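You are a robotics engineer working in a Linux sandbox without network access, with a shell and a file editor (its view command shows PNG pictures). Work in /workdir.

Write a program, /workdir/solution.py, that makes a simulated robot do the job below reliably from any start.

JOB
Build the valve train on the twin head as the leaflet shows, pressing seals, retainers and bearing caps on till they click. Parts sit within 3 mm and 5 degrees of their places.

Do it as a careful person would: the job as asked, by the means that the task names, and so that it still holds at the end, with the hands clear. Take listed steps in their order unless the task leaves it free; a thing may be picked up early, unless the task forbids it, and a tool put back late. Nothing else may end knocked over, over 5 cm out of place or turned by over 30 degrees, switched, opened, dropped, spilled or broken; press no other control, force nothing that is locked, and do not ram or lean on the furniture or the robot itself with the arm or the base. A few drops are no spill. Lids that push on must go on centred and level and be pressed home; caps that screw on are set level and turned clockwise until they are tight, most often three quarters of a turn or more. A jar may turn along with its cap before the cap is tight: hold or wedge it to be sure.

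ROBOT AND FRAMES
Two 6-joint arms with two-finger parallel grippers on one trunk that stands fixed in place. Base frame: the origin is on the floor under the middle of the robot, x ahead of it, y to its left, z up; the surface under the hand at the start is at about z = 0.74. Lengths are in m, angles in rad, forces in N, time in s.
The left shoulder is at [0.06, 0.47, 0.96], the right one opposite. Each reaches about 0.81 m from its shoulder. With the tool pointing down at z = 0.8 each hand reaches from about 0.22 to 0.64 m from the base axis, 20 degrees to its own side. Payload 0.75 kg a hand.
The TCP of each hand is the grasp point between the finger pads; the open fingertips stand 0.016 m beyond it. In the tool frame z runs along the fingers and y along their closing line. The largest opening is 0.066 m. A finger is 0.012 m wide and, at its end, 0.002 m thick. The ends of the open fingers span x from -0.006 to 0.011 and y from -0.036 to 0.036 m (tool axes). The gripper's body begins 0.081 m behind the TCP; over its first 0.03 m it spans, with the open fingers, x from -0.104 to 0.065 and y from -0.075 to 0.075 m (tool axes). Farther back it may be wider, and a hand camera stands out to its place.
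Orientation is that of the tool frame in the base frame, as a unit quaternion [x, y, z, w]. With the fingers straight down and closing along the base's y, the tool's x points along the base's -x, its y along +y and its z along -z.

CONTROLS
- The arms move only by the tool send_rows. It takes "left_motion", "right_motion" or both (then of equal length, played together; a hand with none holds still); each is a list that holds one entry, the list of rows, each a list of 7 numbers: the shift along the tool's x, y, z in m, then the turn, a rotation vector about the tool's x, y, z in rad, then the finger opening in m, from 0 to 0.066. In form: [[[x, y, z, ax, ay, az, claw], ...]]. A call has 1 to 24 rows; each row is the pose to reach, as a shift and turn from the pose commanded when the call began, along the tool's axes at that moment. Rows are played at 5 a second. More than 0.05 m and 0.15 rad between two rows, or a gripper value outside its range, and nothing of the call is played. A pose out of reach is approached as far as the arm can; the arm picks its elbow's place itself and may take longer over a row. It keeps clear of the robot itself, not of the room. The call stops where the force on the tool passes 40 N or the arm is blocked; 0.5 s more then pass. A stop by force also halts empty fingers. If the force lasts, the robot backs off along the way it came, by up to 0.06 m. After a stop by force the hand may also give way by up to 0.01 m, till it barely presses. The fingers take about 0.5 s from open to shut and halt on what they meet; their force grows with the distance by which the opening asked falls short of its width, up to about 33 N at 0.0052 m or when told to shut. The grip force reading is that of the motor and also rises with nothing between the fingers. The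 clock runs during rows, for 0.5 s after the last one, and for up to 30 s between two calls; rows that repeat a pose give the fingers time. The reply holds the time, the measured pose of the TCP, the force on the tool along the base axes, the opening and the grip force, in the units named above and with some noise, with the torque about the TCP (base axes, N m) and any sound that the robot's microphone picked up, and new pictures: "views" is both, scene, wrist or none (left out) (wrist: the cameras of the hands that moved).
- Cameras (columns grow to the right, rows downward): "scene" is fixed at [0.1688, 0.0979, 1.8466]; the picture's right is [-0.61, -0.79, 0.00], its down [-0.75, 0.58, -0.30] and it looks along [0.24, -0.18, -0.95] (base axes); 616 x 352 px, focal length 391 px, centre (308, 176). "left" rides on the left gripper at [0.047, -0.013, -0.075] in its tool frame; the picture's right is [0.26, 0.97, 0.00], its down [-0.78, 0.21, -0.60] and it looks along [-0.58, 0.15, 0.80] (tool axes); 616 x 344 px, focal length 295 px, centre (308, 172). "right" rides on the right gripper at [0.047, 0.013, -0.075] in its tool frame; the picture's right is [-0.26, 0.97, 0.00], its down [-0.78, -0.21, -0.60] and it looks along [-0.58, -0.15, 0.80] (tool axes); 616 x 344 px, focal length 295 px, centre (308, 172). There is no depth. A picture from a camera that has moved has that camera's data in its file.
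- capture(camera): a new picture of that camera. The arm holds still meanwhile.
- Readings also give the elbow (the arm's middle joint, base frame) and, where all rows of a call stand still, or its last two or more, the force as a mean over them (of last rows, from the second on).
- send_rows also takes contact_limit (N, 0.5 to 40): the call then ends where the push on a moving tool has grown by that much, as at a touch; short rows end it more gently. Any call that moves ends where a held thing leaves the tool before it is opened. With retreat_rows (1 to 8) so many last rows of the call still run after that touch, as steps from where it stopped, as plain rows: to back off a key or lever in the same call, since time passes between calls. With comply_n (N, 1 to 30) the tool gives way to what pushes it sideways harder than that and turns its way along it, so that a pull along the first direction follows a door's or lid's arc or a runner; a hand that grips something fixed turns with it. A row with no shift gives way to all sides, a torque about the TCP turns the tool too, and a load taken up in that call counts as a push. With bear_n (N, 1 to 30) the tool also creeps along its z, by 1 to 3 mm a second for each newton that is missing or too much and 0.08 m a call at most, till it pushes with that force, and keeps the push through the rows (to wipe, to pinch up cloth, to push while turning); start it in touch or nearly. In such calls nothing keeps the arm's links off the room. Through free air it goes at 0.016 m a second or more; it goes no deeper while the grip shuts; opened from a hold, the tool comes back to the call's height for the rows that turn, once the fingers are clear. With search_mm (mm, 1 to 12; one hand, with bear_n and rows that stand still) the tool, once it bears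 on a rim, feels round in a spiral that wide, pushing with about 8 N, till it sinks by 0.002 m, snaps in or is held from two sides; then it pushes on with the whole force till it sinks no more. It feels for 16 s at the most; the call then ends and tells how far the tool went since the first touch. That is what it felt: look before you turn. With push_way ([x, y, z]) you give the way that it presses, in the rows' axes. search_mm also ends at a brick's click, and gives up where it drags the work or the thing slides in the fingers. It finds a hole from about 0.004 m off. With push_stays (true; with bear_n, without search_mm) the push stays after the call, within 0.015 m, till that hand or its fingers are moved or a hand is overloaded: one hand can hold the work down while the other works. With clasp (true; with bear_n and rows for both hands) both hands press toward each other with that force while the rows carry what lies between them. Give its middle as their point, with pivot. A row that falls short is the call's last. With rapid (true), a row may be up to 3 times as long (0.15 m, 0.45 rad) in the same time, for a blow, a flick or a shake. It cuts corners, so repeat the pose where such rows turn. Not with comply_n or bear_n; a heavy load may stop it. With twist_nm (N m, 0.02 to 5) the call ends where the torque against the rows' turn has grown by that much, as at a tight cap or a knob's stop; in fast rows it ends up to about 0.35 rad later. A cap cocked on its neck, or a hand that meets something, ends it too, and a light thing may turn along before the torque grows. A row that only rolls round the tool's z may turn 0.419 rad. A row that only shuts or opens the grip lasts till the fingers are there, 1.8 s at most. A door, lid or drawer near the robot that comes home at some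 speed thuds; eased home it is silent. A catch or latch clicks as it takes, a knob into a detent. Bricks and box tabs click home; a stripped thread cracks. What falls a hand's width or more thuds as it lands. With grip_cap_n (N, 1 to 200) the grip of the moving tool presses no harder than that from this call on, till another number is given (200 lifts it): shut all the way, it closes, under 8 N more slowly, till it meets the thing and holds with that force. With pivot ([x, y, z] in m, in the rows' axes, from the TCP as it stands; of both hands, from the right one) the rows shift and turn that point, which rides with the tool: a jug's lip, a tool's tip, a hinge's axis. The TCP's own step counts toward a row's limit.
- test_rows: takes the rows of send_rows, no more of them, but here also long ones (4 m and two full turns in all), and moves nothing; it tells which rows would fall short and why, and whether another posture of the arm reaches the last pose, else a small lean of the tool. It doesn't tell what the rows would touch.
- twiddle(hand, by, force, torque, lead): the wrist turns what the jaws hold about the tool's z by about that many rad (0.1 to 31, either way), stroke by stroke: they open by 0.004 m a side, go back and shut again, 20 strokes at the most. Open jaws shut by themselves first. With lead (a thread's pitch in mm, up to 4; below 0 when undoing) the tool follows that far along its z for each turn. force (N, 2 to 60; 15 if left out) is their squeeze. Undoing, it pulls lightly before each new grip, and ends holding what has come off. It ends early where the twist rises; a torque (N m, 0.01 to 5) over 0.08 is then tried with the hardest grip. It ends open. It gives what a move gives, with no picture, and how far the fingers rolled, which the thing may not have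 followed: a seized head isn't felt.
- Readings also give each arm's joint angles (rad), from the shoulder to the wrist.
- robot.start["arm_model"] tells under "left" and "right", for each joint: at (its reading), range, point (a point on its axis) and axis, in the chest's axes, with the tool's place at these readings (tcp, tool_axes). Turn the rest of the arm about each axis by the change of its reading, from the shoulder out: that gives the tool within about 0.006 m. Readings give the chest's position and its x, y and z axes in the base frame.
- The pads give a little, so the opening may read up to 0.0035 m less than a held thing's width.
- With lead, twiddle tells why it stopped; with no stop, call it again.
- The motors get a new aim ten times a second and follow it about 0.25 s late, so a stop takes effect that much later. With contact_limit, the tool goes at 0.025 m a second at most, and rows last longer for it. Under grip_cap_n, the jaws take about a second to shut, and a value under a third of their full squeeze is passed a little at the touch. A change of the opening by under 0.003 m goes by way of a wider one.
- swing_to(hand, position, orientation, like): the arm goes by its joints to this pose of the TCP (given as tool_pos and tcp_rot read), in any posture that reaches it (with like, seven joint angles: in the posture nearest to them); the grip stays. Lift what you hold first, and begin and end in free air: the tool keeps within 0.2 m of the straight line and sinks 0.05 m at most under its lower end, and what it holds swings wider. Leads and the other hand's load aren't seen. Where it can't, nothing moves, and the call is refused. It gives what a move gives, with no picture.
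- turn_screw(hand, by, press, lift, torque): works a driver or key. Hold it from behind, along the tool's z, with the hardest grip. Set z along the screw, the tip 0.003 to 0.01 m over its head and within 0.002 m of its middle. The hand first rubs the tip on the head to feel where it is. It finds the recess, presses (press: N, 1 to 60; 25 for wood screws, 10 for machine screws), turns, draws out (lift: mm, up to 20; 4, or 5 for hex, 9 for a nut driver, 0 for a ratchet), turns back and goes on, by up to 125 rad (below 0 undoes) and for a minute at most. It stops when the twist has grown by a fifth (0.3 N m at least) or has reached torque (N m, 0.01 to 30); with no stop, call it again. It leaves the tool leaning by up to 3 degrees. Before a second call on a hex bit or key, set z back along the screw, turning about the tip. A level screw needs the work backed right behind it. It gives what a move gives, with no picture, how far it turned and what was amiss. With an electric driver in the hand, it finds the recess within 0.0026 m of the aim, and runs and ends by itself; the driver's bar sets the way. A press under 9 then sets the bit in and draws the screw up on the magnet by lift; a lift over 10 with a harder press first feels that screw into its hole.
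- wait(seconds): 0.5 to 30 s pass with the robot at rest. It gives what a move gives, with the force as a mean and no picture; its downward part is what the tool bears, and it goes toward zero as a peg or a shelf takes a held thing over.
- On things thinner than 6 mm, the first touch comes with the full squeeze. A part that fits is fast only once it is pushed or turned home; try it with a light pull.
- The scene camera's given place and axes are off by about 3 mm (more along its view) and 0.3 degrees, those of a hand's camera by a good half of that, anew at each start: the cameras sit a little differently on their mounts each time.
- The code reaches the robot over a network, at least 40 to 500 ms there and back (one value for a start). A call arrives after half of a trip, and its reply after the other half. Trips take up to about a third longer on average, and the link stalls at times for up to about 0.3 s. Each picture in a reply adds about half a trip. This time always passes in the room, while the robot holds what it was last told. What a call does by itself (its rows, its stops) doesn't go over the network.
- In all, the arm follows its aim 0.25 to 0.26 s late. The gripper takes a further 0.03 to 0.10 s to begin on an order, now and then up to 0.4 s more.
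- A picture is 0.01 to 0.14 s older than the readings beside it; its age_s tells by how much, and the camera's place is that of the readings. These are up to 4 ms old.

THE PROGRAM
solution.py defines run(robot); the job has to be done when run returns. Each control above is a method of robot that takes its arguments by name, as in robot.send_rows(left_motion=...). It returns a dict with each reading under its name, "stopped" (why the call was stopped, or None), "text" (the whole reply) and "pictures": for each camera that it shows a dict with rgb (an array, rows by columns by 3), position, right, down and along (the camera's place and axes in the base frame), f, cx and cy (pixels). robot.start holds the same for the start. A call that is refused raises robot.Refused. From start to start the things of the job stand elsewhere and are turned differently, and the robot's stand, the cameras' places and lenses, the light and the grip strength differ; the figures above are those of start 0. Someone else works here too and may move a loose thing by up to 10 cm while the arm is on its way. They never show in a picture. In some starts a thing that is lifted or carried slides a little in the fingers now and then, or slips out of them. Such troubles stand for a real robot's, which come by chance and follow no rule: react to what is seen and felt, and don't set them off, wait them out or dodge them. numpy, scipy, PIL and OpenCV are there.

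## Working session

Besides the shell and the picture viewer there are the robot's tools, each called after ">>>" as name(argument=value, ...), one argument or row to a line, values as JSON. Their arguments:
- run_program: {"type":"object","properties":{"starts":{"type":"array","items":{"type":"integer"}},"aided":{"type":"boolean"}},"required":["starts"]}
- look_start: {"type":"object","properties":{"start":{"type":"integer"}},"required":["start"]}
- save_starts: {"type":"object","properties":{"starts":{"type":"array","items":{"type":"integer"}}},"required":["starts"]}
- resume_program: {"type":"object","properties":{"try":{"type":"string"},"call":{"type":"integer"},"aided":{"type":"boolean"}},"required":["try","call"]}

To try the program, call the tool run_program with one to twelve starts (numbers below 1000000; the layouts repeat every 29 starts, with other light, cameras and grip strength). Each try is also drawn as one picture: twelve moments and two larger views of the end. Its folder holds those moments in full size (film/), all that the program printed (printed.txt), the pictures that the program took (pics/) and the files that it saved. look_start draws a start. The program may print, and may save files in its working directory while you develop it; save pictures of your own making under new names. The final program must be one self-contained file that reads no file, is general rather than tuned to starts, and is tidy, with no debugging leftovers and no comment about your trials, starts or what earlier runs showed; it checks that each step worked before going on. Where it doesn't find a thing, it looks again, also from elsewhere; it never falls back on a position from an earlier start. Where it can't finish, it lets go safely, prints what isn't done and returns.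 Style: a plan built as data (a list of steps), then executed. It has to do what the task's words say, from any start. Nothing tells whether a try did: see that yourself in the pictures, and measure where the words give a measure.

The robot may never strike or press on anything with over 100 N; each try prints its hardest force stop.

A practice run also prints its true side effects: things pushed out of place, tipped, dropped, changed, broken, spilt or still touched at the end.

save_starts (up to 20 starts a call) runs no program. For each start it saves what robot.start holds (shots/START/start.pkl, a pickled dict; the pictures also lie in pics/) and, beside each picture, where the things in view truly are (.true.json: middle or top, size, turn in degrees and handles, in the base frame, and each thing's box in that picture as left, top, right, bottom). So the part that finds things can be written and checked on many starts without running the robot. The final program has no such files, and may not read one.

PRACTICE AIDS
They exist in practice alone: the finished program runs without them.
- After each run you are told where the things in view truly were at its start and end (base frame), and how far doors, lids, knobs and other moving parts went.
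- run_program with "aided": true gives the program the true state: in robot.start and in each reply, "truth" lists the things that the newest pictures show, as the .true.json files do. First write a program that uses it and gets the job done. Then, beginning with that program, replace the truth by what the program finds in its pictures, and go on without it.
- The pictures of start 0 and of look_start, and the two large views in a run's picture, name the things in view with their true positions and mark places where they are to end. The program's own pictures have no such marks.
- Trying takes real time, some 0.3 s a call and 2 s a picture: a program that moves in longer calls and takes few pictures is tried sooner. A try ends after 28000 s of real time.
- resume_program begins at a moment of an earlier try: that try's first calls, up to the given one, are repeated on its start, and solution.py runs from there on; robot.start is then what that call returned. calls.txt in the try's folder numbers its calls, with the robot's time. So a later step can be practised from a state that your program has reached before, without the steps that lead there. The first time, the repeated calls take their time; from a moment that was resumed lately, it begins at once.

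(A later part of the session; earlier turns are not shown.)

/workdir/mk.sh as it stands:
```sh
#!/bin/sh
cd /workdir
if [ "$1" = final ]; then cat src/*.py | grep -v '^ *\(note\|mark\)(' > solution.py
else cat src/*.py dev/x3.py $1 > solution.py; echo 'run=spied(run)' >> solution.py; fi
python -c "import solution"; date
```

```bash
cd /workdir; cat src/j_carry.py src/k_plan.py
```

```text
# ---------------------------------------------------------------- carrying one part

def in_axes(weight, r):
    """A weight matrix given in the axes r, in base axes."""
    both = np.kron(np.eye(2), r)
    return both @ weight @ both.T


def tilt_of(tool):
    return -math.asin(tool.r[2, 0])


class Carry:
    """One move in the doing: takes the part, then seats it or sets it down."""

    STEP = 4.5 * MM
    LEAN = 30 * DEG
    # How far along its axis a camshaft is aimed: at first, and after it has come down on one collar or the other.
    SLIDES = (0, -2.5 * MM, 2.5 * MM)

    def __init__(self, place, move):
        self.place, self.world, self.move = place, place.world, move
        self.arm, self.part, self.grip, self.kind = move.arm, move.part, move.grip, move.part.kind
        self.head = self.world.head
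        self.held, self.last_held, self.falls = None, move.source, []
        # How far a camshaft's lobes are turned about its axis in the hand, and how far the hand is to lean about it.
        self.roll = self.lean = 0.0
        self.slide = self.SLIDES[self.world.misfits.count(CAMSHAFT) % 3] * (self.kind is CAMSHAFT)
        self.from_afar = self.kind.large or self.world.on_head(self.part)
        turns = (0.4, 0.4, 0.15) if self.kind.large else (1, 1, 2 if self.kind.round else 0.6)
        self.slack = np.r_[SLACK[:3], np.array(turns) * DEG]

    def do(self):
        if not self.approach():
            return
        try:
            self.take()
            if self.move.seat:
                self.seat()
            else:
                self.set_down(self.move.target)
        except Mishap:
            self.withdraw()
            raise
        if self.move.seat:
            self.confirm()

    # ---- picking up

    @property
    def grasp(self):
        return self.grip.grasp(self.part.pose)

    def hover(self):
        above = (self.grasp @ Pose((8 * MM, 0, -45 * MM))).shifted((0.06 if self.kind.large else 0.02) * EZ)
        self.arm.claw = OPEN
        self.place.park(but=self.arm)
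        self.place.travel(self.arm, above, look=True)

    def approach(self):
        """Looks at the part again. Returns whether the move still suits the way it lies."""
        part, source = self.part, self.move.source
        part.pose = source
        if self.from_afar:
            self.place.seek(part)
        else:
            self.hover()
            seen = self.place.spot(part, [self.arm.look()], 0.02)
            if seen.score < SURE * self.world.leniency(seen):
                self.fail_grip("it is not where it was seen")
            part.pose, part.score = seen.pose, seen.score
        part.pose = part.like(source)
        change = part.pose.step_from(source)
        note("change", change / U6)
        if part not in self.world.parts or norm(change[:3]) > 15 * MM or norm(change[3:]) > 15 * DEG:
            return False
        for other in self.world.parts:
            if other is not part and norm(other.middle - part.middle) < 0.07 and norm(change[:2]) < 6 * MM:
                other.pose = other.pose.shifted(change[:3] * (1, 1, 0))
        return finger_room([self.grasp], self.grip.opening, self.world.obstacles(without=part))[0] > -2 * MM

    def sight_source(self, distance):
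        """Sees from close by just where the part lies."""
        part, view = self.part, self.arm.look()
        guesses = [part.pose.shifted(shift) for shift in around(distance, EX, EY)]
        prior = spread(2, 0.7 + 3 * part.askew, 2, 0.8)
        fit = fit_closely(self.kind, view, guesses, prior, distance, self.world.bodies(without=part))
        note("mouth", fit.share, fit.count, likeness(self.kind, view, fit.pose)[0], fit.pose.step_from(part.pose) / U6)
        mark(view, self.kind, fit.pose)
        if fit.share < 0.25:
            self.fail_grip("it has gone from under the fingers")
        part.pose, self.roll = fit.pose, fit.roll

    def take(self):
        arm, part, kind, grip = self.arm, self.part, self.kind, self.grip
        if self.from_afar:
            self.hover()
            self.sight_source(4 * MM)
        top = part.pose(kind.corners)[:, 2].max()
        rise = np.clip(top + 4 * MM - self.grasp(lowest_tip(self.grasp))[2], 8 * MM, 22 * MM)
        arm.claw = grip.opening
        arm.run(arm.straight(self.grasp.shifted(rise * EZ)), rest=1, look=True)
        self.sight_source(3 * MM)
        goal = self.grasp
        arm.run(arm.straight(goal.shifted(2.5 * MM * EZ), step=8 * MM))
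        if arm.settle(goal, PAD) > 3 * MM:
            self.fail_grip("the fingers met something on their way down")
        note("at", arm.miss(goal, PAD) / MM, arm.force)
        arm.grip(0)
        note("shut", arm.gap / MM, arm.miss(goal, PAD) / MM)
        if not self.gripping:
            self.world.phantoms += [(kind, part.middle)] * (arm.gap < 5 * MM)
            self.fail_grip("the fingers did not close on it")
        held, pad = arm.pose.inv @ part.pose, grip.tool(PAD)
        across = held.r @ about_z(grip.azimuth) @ EY
        self.held = held.nudged(np.r_[0, -held(pad)[1], 0, turn_of(turn_between(across, EY))], held(pad))
        for _ in range(3):
            if kind.large and burden(arm, arm.pose) > LIFTABLE + 0.01 and not self.world.on_head(part):
                self.haul()
        self.rise()

    def haul(self):
        """Drags a part that lies too far out to be lifted nearer to the shoulder, by a straight way that is free."""
        arm, here, bodies = self.arm, self.arm.pose, self.world.obstacles(without=self.part)
        points, ends = np.vstack([self.load, both_fingers(arm.gap)[::3]]), [here]
        for heading in HEADINGS:
            tools = [here.shifted(about_z(heading) @ EX * way) for way in np.arange(0, 0.25, 0.01)]
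            room = np.minimum(clearance(np.array([tool(points) for tool in tools]), 0, bodies), body_room(arm, tools, bodies))
            free = (room >= min(room[0] - 1 * MM, 8 * MM)) & [strain(arm, tool) < NO_WAY for tool in tools]
            ends += tools[:np.append(free, False).argmin()]
        end = min(ends, key=lambda tool: max(burden(arm, tool), LIFTABLE) + 0.03 * norm(tool.p - here.p))
        arm.anchor()
        arm.run(arm.straight(end.shifted(-1 * MM * EZ), step=0.01))
        note("haul", (end.p - here.p) / MM, burden(arm, here) / MM, burden(arm, arm.pose) / MM, arm.miss(end, PAD) / MM, arm.force)
        self.check_grip()
        self.part.pose = self.move.source = arm.pose @ self.held

    def fail_grip(self, why):
        self.world.failed_grips.append(self.grasp)
        raise Astray(why)

    @property
    def gripping(self):
        return self.arm.claw == 0 and abs(self.arm.gap - self.grip.width + 1 * MM) < 3 * MM

    def check_grip(self):
        if not self.gripping:
            raise Astray("it has slipped out of the fingers")
        self.last_held = self.arm.pose @ self.held

    @property
    def load(self):
        return self.held(self.kind.lattice)

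    def rise(self):
        """Goes straight up till the fingers, and what they hold, are clear of what stands below."""
        arm = self.arm
        points = arm.pose(self.load if self.held and self.gripping else lowest_tip(arm.pose)[None])
        tops = [pose(np.array(shape.bounds))[:, 2].max() for shape, pose in self.world.bodies(without=self.part)
                if shape.distance(pose.inv(points)).min() < 0.03]
        tops += [] if self.held else [self.part.pose(self.kind.corners)[:, 2].max() - 10 * MM]
        height = max(max(tops, default=0) + 15 * MM, HEADROOM) - points[:, 2].min()
        arm.run(arm.straight(arm.pose.shifted(max(height, 10 * MM) * EZ), step=15 * MM))

    def carry_to(self, tool):
        self.check_grip()
        try:
            self.place.travel(self.arm, tool, self.load, self.part, look=True)
        finally:
            self.check_grip()

    def withdraw(self):
        """After a mishap: puts back what is still held, and takes the open hand out of the way."""
        arm = self.arm
        for _ in range(2):
            if self.held and self.gripping:
                with suppress(Mishap):
                    self.rise()
                    return self.set_down(self.move.source)
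        if self.held:
            self.world.dropped.add(self.kind)
            first, last = (self.landed(pose) for pose in (self.last_held, arm.pose @ self.held))
            self.falls = [first, last] if norm((first.p - last.p)[:2]) > 0.07 else [last]
            self.part.pose = last
        self.held = None
        arm.grip(max(self.grip.parting, arm.gap + 4 * MM))
        self.rise()
        arm.grip(OPEN)

    def landed(self, pose, heading=None, lean=0.0):
        """The pose in which the part would rest below this one."""
        x, y, _ = pose(self.kind.middle)
        return resting(self.kind, x, y, pose.yaw if heading is None else heading, lean, float(self.world.floor(x, y)))

    # ---- putting down

    def sight_part(self, view, distance):
        """Sees how the part sits in the fingers, where it may have slid or turned."""
        tool = self.arm.pose
        sigma = np.r_[np.array([3, 0.5, 3]) * MM, np.array([1, 6, 1]) * DEG]
        prior, guess = in_axes(np.diag(sigma ** -2.0), tool.r), tool @ self.held
        slips = [np.r_[shift, 0, 0, 0] for shift in around(1.5 * distance, tool.r[:, 0], tool.r[:, 2])]
        slips += [np.r_[0, 0, 0, angle * DEG * tool.r[:, 1]] for angle in (-5, 5, -11, 11, -19, 19, -28, 28)]
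        guesses = [guess.nudged(slip, tool(PAD)) for slip in slips]
        fit = fit_closely(self.kind, view, guesses, prior, distance, pivot=tool(PAD))
        note("hold", fit.share, fit.count, (tool.inv @ fit.pose @ guess.inv @ tool @ Pose(PAD)).step_from(Pose(PAD)) / U6)
        mark(view, self.kind, fit.pose)
        if fit.share > 0.25:
            self.held, self.roll = tool.inv @ fit.pose, fit.roll
        return fit.share > 0.25

    def tool_to_rest(self, target):
        """The tool's pose that brings the part down at the target, turned rightly if the arm can do that."""
        tool = target @ self.held.inv
        if strain(self.arm, tool) == NO_WAY or not -48 * DEG < tilt_of(tool) < 55 * DEG:
            tool = target @ self.grip.tool
            tool = tool.shifted((target(self.kind.corners)[:, 2].min() - tool(self.load)[:, 2].min()) * EZ)
        return over_table(tool, self.grip.opening)

    def set_down(self, target):
        arm, kind = self.arm, self.kind
        self.carry_to(self.tool_to_rest(target).shifted(0.06 * EZ))
        self.sight_part(arm.look(), 4 * MM)
        goal = self.tool_to_rest(target)
        arm.run(arm.straight(goal.shifted(6 * MM * EZ)))
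        self.check_grip()
        arm.run(arm.straight(goal.shifted(-2 * MM * EZ), step=3 * MM))
        note("set", -arm.miss(goal, PAD) / MM, arm.force)
        self.part.pose = target
        if not kind.large:
            lean = round(self.part.lean / (math.pi / 2)) * math.pi / 2
            heading = math.atan2(target.r[1, 2], target.r[0, 2]) if lean == math.pi / 2 else None
            self.part.pose = self.landed(target, heading, lean)
            self.world.dropped |= {kind} if lean else set()
        self.let_go(self.grip.opening)
        self.rise()

    def let_go(self, opening):
        self.arm.ease()
        self.held = None
        self.arm.grip(opening)

    # ---- seating

    @property
    def target(self):
        """Where the part belongs, by the latest sight of the head."""
        return self.head @ self.world.head.inv @ self.move.target @ Pose(self.slide * EX, about_x(self.lean))

    def lean_toward(self, angle):
        for share in (1, 0.7, 0.4, 0):
            self.lean = share * np.clip(angle, -self.LEAN, self.LEAN)
            if all(strain(self.arm, self.tool_for(height)) < NO_WAY for height in (0, 0.04)):
                break

    def tool_for(self, height):
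        return (self.target @ self.held.inv).shifted(height * EZ)

    @property
    def height(self):
        return (self.arm.pose @ self.held).p[2] - self.target.p[2]

    @property
    def offside(self):
        """How far the part's foot is beside its seat, at whichever end is worse."""
        half = np.zeros(3) if self.kind.round else 0.4 * self.kind.size * (1, 1, 0)
        return np.linalg.norm(self.arm.miss(self.tool_for(0), self.held([half, -half]))[:, :2], axis=1).max()

    @property
    def lowest(self):
        """The height down to which the fingers can take the part."""
        tool = self.tool_for(0)
        return max(self.kind.floor + 0.5 * MM - tool(lowest_tip(tool))[2] + self.target.p[2], -1.5 * MM)

    @property
    def is_in(self):
        return self.height < self.kind.home or (self.kind.click and self.arm.clicked)

    def sight(self, distance):
        """Sees the part in the fingers, and where the head stands as this arm, in this posture, reckons."""
        arm, view = self.arm, self.arm.look()
        self.check_grip()
        if not self.sight_part(view, distance):
            raise Mishap("it is not clear how it sits in the fingers")
        self.head = fit_head(view, self.world, self.head, self.move.seat, distance, [(self.kind.shape, arm.pose @ self.held)])
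        if self.kind is CAMSHAFT:
            # Seen end-on from behind the shaft, the head tells only how far it stands to the side.
            off = (self.world.head @ self.move.seat).inv @ self.head @ self.move.seat
            self.head = self.world.head @ level(0, off.p[1], 0, off.yaw)
        self.lean_toward(-self.roll)
        tool = self.tool_for(max(self.lowest, 0))
        if (not -12 * DEG < tilt_of(tool) < max(self.grip.tilt, 25 * DEG) + 10 * DEG or strain(arm, tool) == NO_WAY
                or self.lowest > self.kind.home - 1 * MM):
            raise Mishap("it has shifted too far in the fingers")

    def centre(self, height):
        """Brings the part's foot exactly over its seat, sinking no lower than the height."""
        for _ in range(4):
            note("centre", self.height / MM, -self.arm.miss(self.tool_for(0), self.held.p)[:2] / MM, self.offside / MM)
            if self.offside > 0.6 * MM:
                self.arm.steer(self.tool_for(max(self.height - 0.5 * MM, height)), self.held.p, self.slack * (1, 1, 2, 1, 1, 1))

    def lower(self, end):
        """Lowers the part step by step to a height over its seat, or till something holds it up or turns it aside."""
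        arm, stalls, unloaded = self.arm, 0, math.inf
        while self.height > end + 0.8 * MM and stalls < 2 and not (self.kind.click and arm.clicked):
            before, step = self.height, min(self.height - end, self.STEP)
            stopped = arm.steer(self.tool_for(before - step), self.held.p, self.slack)
            note("lower", (before - step) / MM, -arm.miss(self.tool_for(0), self.held.p) / MM, arm.force)
            self.check_grip()
            stalls = stalls + 1 if before - self.height < 0.4 * step else 0
            unloaded = min(unloaded, max(arm.force[2], 2))
            if stopped or arm.force[2] > unloaded + 9 or self.offside > 5 * MM:
                break

    def feel_round(self, width):
        """Lets the arm feel for the fit. Returns whether the part sank, and takes the seat to be where it did."""
        arm, before = self.arm, self.height
        arm.play([], rest=4, bear_n=8, search_mm=width, push_way=(arm.pose.r.T @ -EZ).tolist())
        note("felt", -arm.miss(self.tool_for(0), self.held.p) / MM, arm.force)
        self.check_grip()
        sank = before - self.height > 1.8 * MM and self.offside < (width + 3) * MM
        if sank:
            self.held = arm.pose.inv @ self.target.shifted(self.height * EZ)
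        return sank

    def insert(self, width):
        """From above the seat: takes aim and goes down as far as the fingers can. Returns whether the part is in."""
        arm, kind = self.arm, self.kind
        self.sight(4 * MM)
        arm.run(arm.straight(self.tool_for(kind.entry + 8 * MM)), rest=1, look=True)
        self.sight(2 * MM)
        if kind.entry - kind.gate > 5 * MM:
            self.centre(kind.entry + 3 * MM)
            self.lower(kind.gate + 7 * MM)
            if self.height > kind.gate + 10 * MM:
                return False
            self.sight(2 * MM)
        self.centre(kind.gate + 3 * MM)
        self.lower(self.lowest)
        for _ in range(2):
            if self.is_in or self.offside > 5 * MM or not self.feel_round(width):
                break
            self.lower(self.lowest)
        return self.is_in and self.offside < 5 * MM

    def press(self, point):
        """Presses harder bit by bit till the part clicks."""
        arm = self.arm
        for _ in range(7):
            if arm.clicked or arm.force[2] > 26 or arm.push(point, 2.5 * MM):
                break
            note("press", arm.pose(point)[2] / MM - self.target.p[2] / MM, arm.force)

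    def press_on_top(self, proud):
        """Presses with the fingertips on the top of a part that has been let go and stands so much too high."""
        arm, top = self.arm, self.target(self.kind.shape.bounds[1] * EZ)
        tip, clear = lowest_tip(arm.pose), max(proud + 8 * MM, 11 * MM)
        touch = arm.pose.shifted(top - arm.pose(tip))
        arm.run(arm.straight(arm.pose.shifted((top[2] + clear + 3 * MM - arm.pose(tip)[2]) * EZ)))
        arm.claw = min(0.55 * self.grip.width, 16 * MM)
        arm.run(arm.straight(touch.shifted(clear * EZ)), rest=2)
        for height in np.arange(-1 * MM, clear - 2 * MM, 4 * MM)[::-1]:
            if arm.steer(touch.shifted(height * EZ), tip) or arm.force[2] > 20:
                break
        self.press(tip)
        arm.ease()
        arm.run(arm.straight(arm.pose.shifted(6 * MM * EZ)))

    def swing(self, lean):
        """Leans the hand about the axis of the camshaft, so high over its saddles that the lobes clear the tappets."""
        arm = self.arm
        arm.run(arm.straight(self.tool_for(5 * MM)))
        self.lean_toward(lean)
        arm.run(arm.straight(self.tool_for(5 * MM)))
        note("swing", self.lean / DEG, self.roll / DEG, self.arm.miss(self.tool_for(0), self.held.p) / MM, self.arm.force)

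    def turn_lobes(self):
        """Turns the camshaft in its saddles, stroke by stroke, till its lobes stand as the leaflet shows or turn no more."""
        arm, before = self.arm, math.inf
        while 4 * DEG < abs(wrong := wrap(self.lean + self.roll)) < before - 2 * DEG:
            before, height = abs(wrong), min(self.height, 1 * MM)
            arm.ease()
            arm.grip(self.grip.opening)
            self.swing(wrong / 2)
            arm.settle(self.tool_for(height), self.held.p)
            arm.grip(0)
            self.roll = wrong - self.lean
            self.swing(-self.roll)
            self.sight_part(arm.look(), 2 * MM)
            self.centre(3 * MM)
            self.lower(self.lowest)

    def seat(self):
        arm, kind = self.arm, self.kind
        for width in (3, 4):
            self.lean_toward(-self.roll)
            self.carry_to(self.tool_for(kind.entry + 22 * MM))
            arm.clicked = False
            if self.insert(width):
                break
            arm.ease()
            self.rise()
        else:
            self.world.failed_grips.append(self.tool_for(0))
            raise Mishap("it does not go into its seat")
        if kind.click and self.lowest <= 0:
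            self.press(self.held.p)
        if kind is CAMSHAFT:
            self.turn_lobes()
        proud, cocked = self.height, kind is TAPPET and self.height > self.lowest + 1.5 * MM
        note("release", proud / MM, self.lowest / MM, self.lean / DEG, self.roll / DEG)
        self.part.pose = self.world.head @ self.move.seat
        self.let_go(self.grip.opening if kind is CAMSHAFT else self.grip.parting)
        if cocked:
            self.press_on_top(proud)
        for _ in range(2):
            if kind.click and not arm.clicked:
                self.press_on_top(proud)
        self.rise()

    def confirm(self):
        """Books the part as seated if it has clicked and not come off since or, if it has no catch, shows in its seat."""
        arm, kind, seat = self.arm, self.kind, self.move.seat
        arm.claw = OPEN
        if kind.click and arm.clicked:
            self.world.book_seated(self.part, seat)
        elif kind.click or not self.place.check_seated(self.part, seat):
            self.world.dropped.add(kind)
            self.world.misfits.append(kind)
            raise Astray("it is not home in its seat")


# ---------------------------------------------------------------- the plan

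Step = namedtuple("Step", "kind words")
PLAN = [Step(SEAL, "press the four stem seals on, green side up, till they click"),
        Step(SPRING, "set the four valve springs over the stems"),
        Step(RETAINER, "press the four spring retainers on till they click"),
        Step(HOUSING, "set the cam housing on its dowels"),
        Step(TAPPET, "put the four tappets in, closed side up"),
        Step(CAMSHAFT, "lay the camshaft in, its sprocket at the label's end"),
        Step(CAP, "press the two bearing caps on till they click")]


def install(place, kind):
    """Fills all seats of a kind, looking again and trying again where need be."""
    world, searches = place.world, [place.look_closer, place.look_everywhere] * len(VARIANTS)
    for _ in range(20 + 6 * len(kind.seats)):
        if not world.free_seats(kind):
            return
        try:
            move = Planner(place.arms, world).next_move(kind) if world.loose(kind) else None
            if move:
                note("==", move.part.kind.name, move.arm.hand, "cost", move.cost, "tilt", move.grip.tilt / DEG, brief(move.part), "to", move.seat.p / MM if move.seat else move.target.p * 100)
                carry_out(place, move)
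            elif searches:
                searches.pop(0)(kind)
                place.check_lodged(kind)
            else:
                break
        except Mishap as mishap:
            print(f"{kind.name}: {mishap}")
            note("MISHAP", mishap)
    if world.free_seats(kind):
        raise Mishap(f"{len(world.free_seats(kind))} of {len(kind.seats)} seats for a {kind.name} are still empty")


def carry_out(place, move):
    carry = Carry(place, move)
    try:
        carry.do()
    except Astray as mishap:
        print(f"{move.part.kind.name}: {mishap}")
        note("ASTRAY", mishap)
        place.seek(move.part, *carry.falls)
        place.check_lodged(move.part.kind)


def run(robot):
    place, steps = Workplace(robot), list(PLAN)
    try:
        place.get_bearings()
        while steps:
            install(place, steps[0].kind)
            print("Done:", steps.pop(0).words)
    except Mishap as mishap:
        print("Giving up:", mishap)
        for step in steps:
            print("Not done:", step.words)
    place.stand_clear()
```

```bash
cd /workdir; diff -r old/src8 src | head -300
```

```text
diff -r old/src8/c_things.py src/c_things.py
259c259
<                 [(0, 0, AXLE)], entry=AXLE + 14, gate=AXLE + 12, home=AXLE + 4, floor=111,
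---
>                 [(0, 0, AXLE)], entry=AXLE + 14, gate=AXLE + 12, home=AXLE + 6, floor=111,
diff -r old/src8/g_world.py src/g_world.py
32a33
>         self.misfits = []
42c43
<         """A part's score, lowered where the eye has been deceived before and among the many edges of the head."""
---
>         """A part's score, lowered where the eye has been deceived, among the head's many edges and in a seated twin."""
45c46,49
<         return part.score * (0.9 ** deceived if part.kind.large else 0.6 ** deceived * 0.8 ** on_block)
---
>         ends = self.head.inv(part.pose(part.kind.core(np.array([0.7, 0.7, 0.9]))))
>         buried = on_block and any(kind.shape.distance(seat.inv(ends)).min() < -4 * MM for kind, seat in self.seated
>                                   if kind is part.kind)
>         return part.score * (0.9 ** deceived if part.kind.large else 0.6 ** (deceived + buried) * 0.8 ** on_block)
diff -r old/src8/h_find.py src/h_find.py
91,92c91,95
< def likeness(looks, view, pose):
<     """How well the view has the thing's colour where the pose puts it, and the shift that would suit better."""
---
> def likeness(looks, view, pose, blockers=()):
>     """How well the view has the thing's colour where the pose puts it, and the shift that would suit better.
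> 
>     What stands beside the thing may have the same colour, so the colour tells nothing there.
>     """
104c107
<     if expected.sum() < 4 or seen.sum() < 1:
---
>     if expected.sum() < 4:
106,107c109,116
<     stray = seen[~expected & (looks.shape.front(behind, eye, 12 * MM) >= 0)].sum() if looks.colour in OWN_COLOURS else 0
<     shift = np.diff(view.at_height([pixels[expected].mean(0), seen @ pixels / seen.sum()], middle[2]), axis=0)[0]
---
>     stray, shift = 0, np.zeros(3)
>     if looks.colour in OWN_COLOURS:
>         foot = view.at_height(pixels, pose(looks.corners)[:, 2].min() + 3 * MM)
>         telling = ~hidden(foot, view.pose.p, blockers * looks.round, 1 * MM)
>         stray = seen[telling & ~expected & (looks.shape.front(behind, eye, 12 * MM) >= 0)].sum()
>         if min(expected @ telling.astype(int), seen @ telling) >= 2:
>             centres = [np.average(pixels, 0, telling * weights) for weights in (expected, seen)]
>             shift = np.diff(view.at_height(centres, middle[2]), axis=0)[0]
174c183,184
<     An empty bore has nearly a tappet's outline, but the black retainer shows in it.
---
>     An empty bore has nearly a tappet's outline, but the black retainer shows in it. A camshaft can't lie aside in its
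>     saddles, but it may ride on a collar.
179c189,194
<     fit = fit_closely(kind, view, guesses, spread(1, 2, 1, 2), 3 * MM, blockers)
---
>     prior, deepest = spread(1, 2, 1, 2), 10 * MM
>     if kind is CAMSHAFT:
>         aside = np.r_[head.r[:, 1], 0, 0, 0] / (0.1 * MM)
>         prior, deepest = spread(2, 2, 0.05, 3) + np.outer(aside, aside), 6 * MM
>         guesses += [head @ seat @ Pose(np.array([3 * end, 0, 4.5]) * MM, about_y(-2.3 * end * DEG)) for end in (1, -1)]
>     fit = fit_closely(kind, view, guesses, prior, 3 * MM, blockers)
187c202
<     return fit.share > 0.33 and fit.count > 20 and across < (2 if kind is TAPPET else 3.3) * MM and abs(off).max() < 10 * MM
---
>     return fit.share > 0.33 and fit.count > 20 and across < (2 if kind is TAPPET else 3.3) * MM and abs(off).max() < deepest
213c228,229
<         ways += [(resting(looks, x, y, downhill, lean * DEG, floors.min()), 6, 0.95) for lean in leans]
---
>         usual = 0.95 if np.ptp(floors) < 8 * MM else 0.75
>         ways += [(resting(looks, x, y, downhill, lean * DEG, floors.min()), 6, usual) for lean in leans]
250c266
< def credit(looks, view, fit):
---
> def credit(looks, view, fit, blockers):
252c268
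<     colour = likeness(looks, view, fit.pose)[0] / (0.7 if looks.colour is metal else 1)
---
>     colour = likeness(looks, view, fit.pose, blockers)[0] / (0.7 if looks.colour is metal else 1)
269c285
<             fitted = fitted.shifted(np.clip(likeness(looks, view, fitted)[1], -5 * MM, 5 * MM))
---
>             fitted = fitted.shifted(np.clip(likeness(looks, view, fitted, blockers)[1], -5 * MM, 5 * MM))
272c288
<         score += weight * credit(looks, view, fit)
---
>         score += weight * credit(looks, view, fit, blockers)
diff -r old/src8/j_carry.py src/j_carry.py
19c19,21
<     LEAN = 18 * DEG
---
>     LEAN = 30 * DEG
>     # How far along its axis a camshaft is aimed: at first, and after it has come down on one collar or the other.
>     SLIDES = (0, -2.5 * MM, 2.5 * MM)
27a30
>         self.slide = self.SLIDES[self.world.misfits.count(CAMSHAFT) % 3] * (self.kind is CAMSHAFT)
247c250
<         return self.head @ self.world.head.inv @ self.move.target @ Pose(r=about_x(self.lean))
---
>         return self.head @ self.world.head.inv @ self.move.target @ Pose(self.slide * EX, about_x(self.lean))
284a288,291
>         if self.kind is CAMSHAFT:
>             # Seen end-on from behind the shaft, the head tells only how far it stands to the side.
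>             off = (self.world.head @ self.move.seat).inv @ self.head @ self.move.seat
>             self.head = self.world.head @ level(0, off.p[1], 0, off.yaw)
377c384
<             before, height = abs(wrong), self.height
---
>             before, height = abs(wrong), min(self.height, 1 * MM)
409c416
<         self.let_go(self.grip.parting)
---
>         self.let_go(self.grip.opening if kind is CAMSHAFT else self.grip.parting)
424a432
>             self.world.misfits.append(kind)
```

```bash
cd /workdir; export OMP_NUM_THREADS=1; ./mk.sh final; wc -l solution.py; python -m pyflakes solution.py 2>&1 | head; awk 'length>130' solution.py | wc -l; awk '{ if (length>m) m=length } END {print m}' solution.py; grep -n -i 'note(\|mark(\|spied\|hack\|pickle\|open(\|truth\|start [0-9]\|trial\|debug' solution.py | head; grep -n '#' solution.py | head -80; cp solution.py old/final_027.py; rm -rf old/src10; cp -r src old/src10
```

```text
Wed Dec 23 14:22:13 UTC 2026
2596 solution.py
python3.13: No module named pyflakes
0
128
36:# ---------------------------------------------------------------- geometry
122:# ---------------------------------------------------------------- wire models
257:# ---------------------------------------------------------------- pictures
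270:# Paints: each turns a picture in nominal light, with so many pixels to the metre, into one that brings something out.
491:# ---------------------------------------------------------------- the gripper as its camera sees it
495:# Corners of a finger in the tool frame (mm), y counted outward from its half of the opening.
540:# ---------------------------------------------------------------- the things of the job (sizes in mm)
550:# Where the noses of the camshaft's lobes point in the leaflet, in degrees about its axis from straight up.
835:# ---------------------------------------------------------------- the arms
842:# The least turn of each joint that is worth taking up its friction for.
844:# How far off each of the three shifts and three turns may stay in a careful step.
846:# How far off the readings may be: joint zeros, bending under weight, the shoulder's place, the camera's aim.
1070:# ---------------------------------------------------------------- room for the hand, and ways to grip
1086:# The gripper's rail, its edges, the mount behind it and the wrist as balls: x, y, z and radius in the tool frame.
1096:# The burden up to which a shoulder lifts a large part with ease.
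1377:# ---------------------------------------------------------------- finding the head, and how the arms err
1459:# ---------------------------------------------------------------- what is known of the table
1568:# ---------------------------------------------------------------- finding loose things
1807:    # Each patch: its paint, where it lies (mm), and how much it speaks against the pose to have and to lack the paint.
1923:# ---------------------------------------------------------------- getting about, and looking
1925:# Places of the left tool (x, y, z, azimuth, tilt) from which its camera covers its half of the table.
1930:# How those places change from one survey to the next.
1933:# Above everything that lies loose.
1935:# The kinds in the order in which they are looked for: the large and the coloured ones first.
1938:# Ways to look at a thing: where it is in the camera's frame, and the tool's tilts, the best one first.
2124:# ---------------------------------------------------------------- carrying one part
2141:    # How far along its axis a camshaft is aimed: at first, and after it has come down on one collar or the other.
2149:        # How far a camshaft's lobes are turned about its axis in the hand, and how far the hand is to lean about it.
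2171:    # ---- picking up
2312:    # ---- putting down
2357:    # ---- seating
2401:            # Seen end-on from behind the shaft, the head tells only how far it stands to the side.
2542:# ---------------------------------------------------------------- the plan
```

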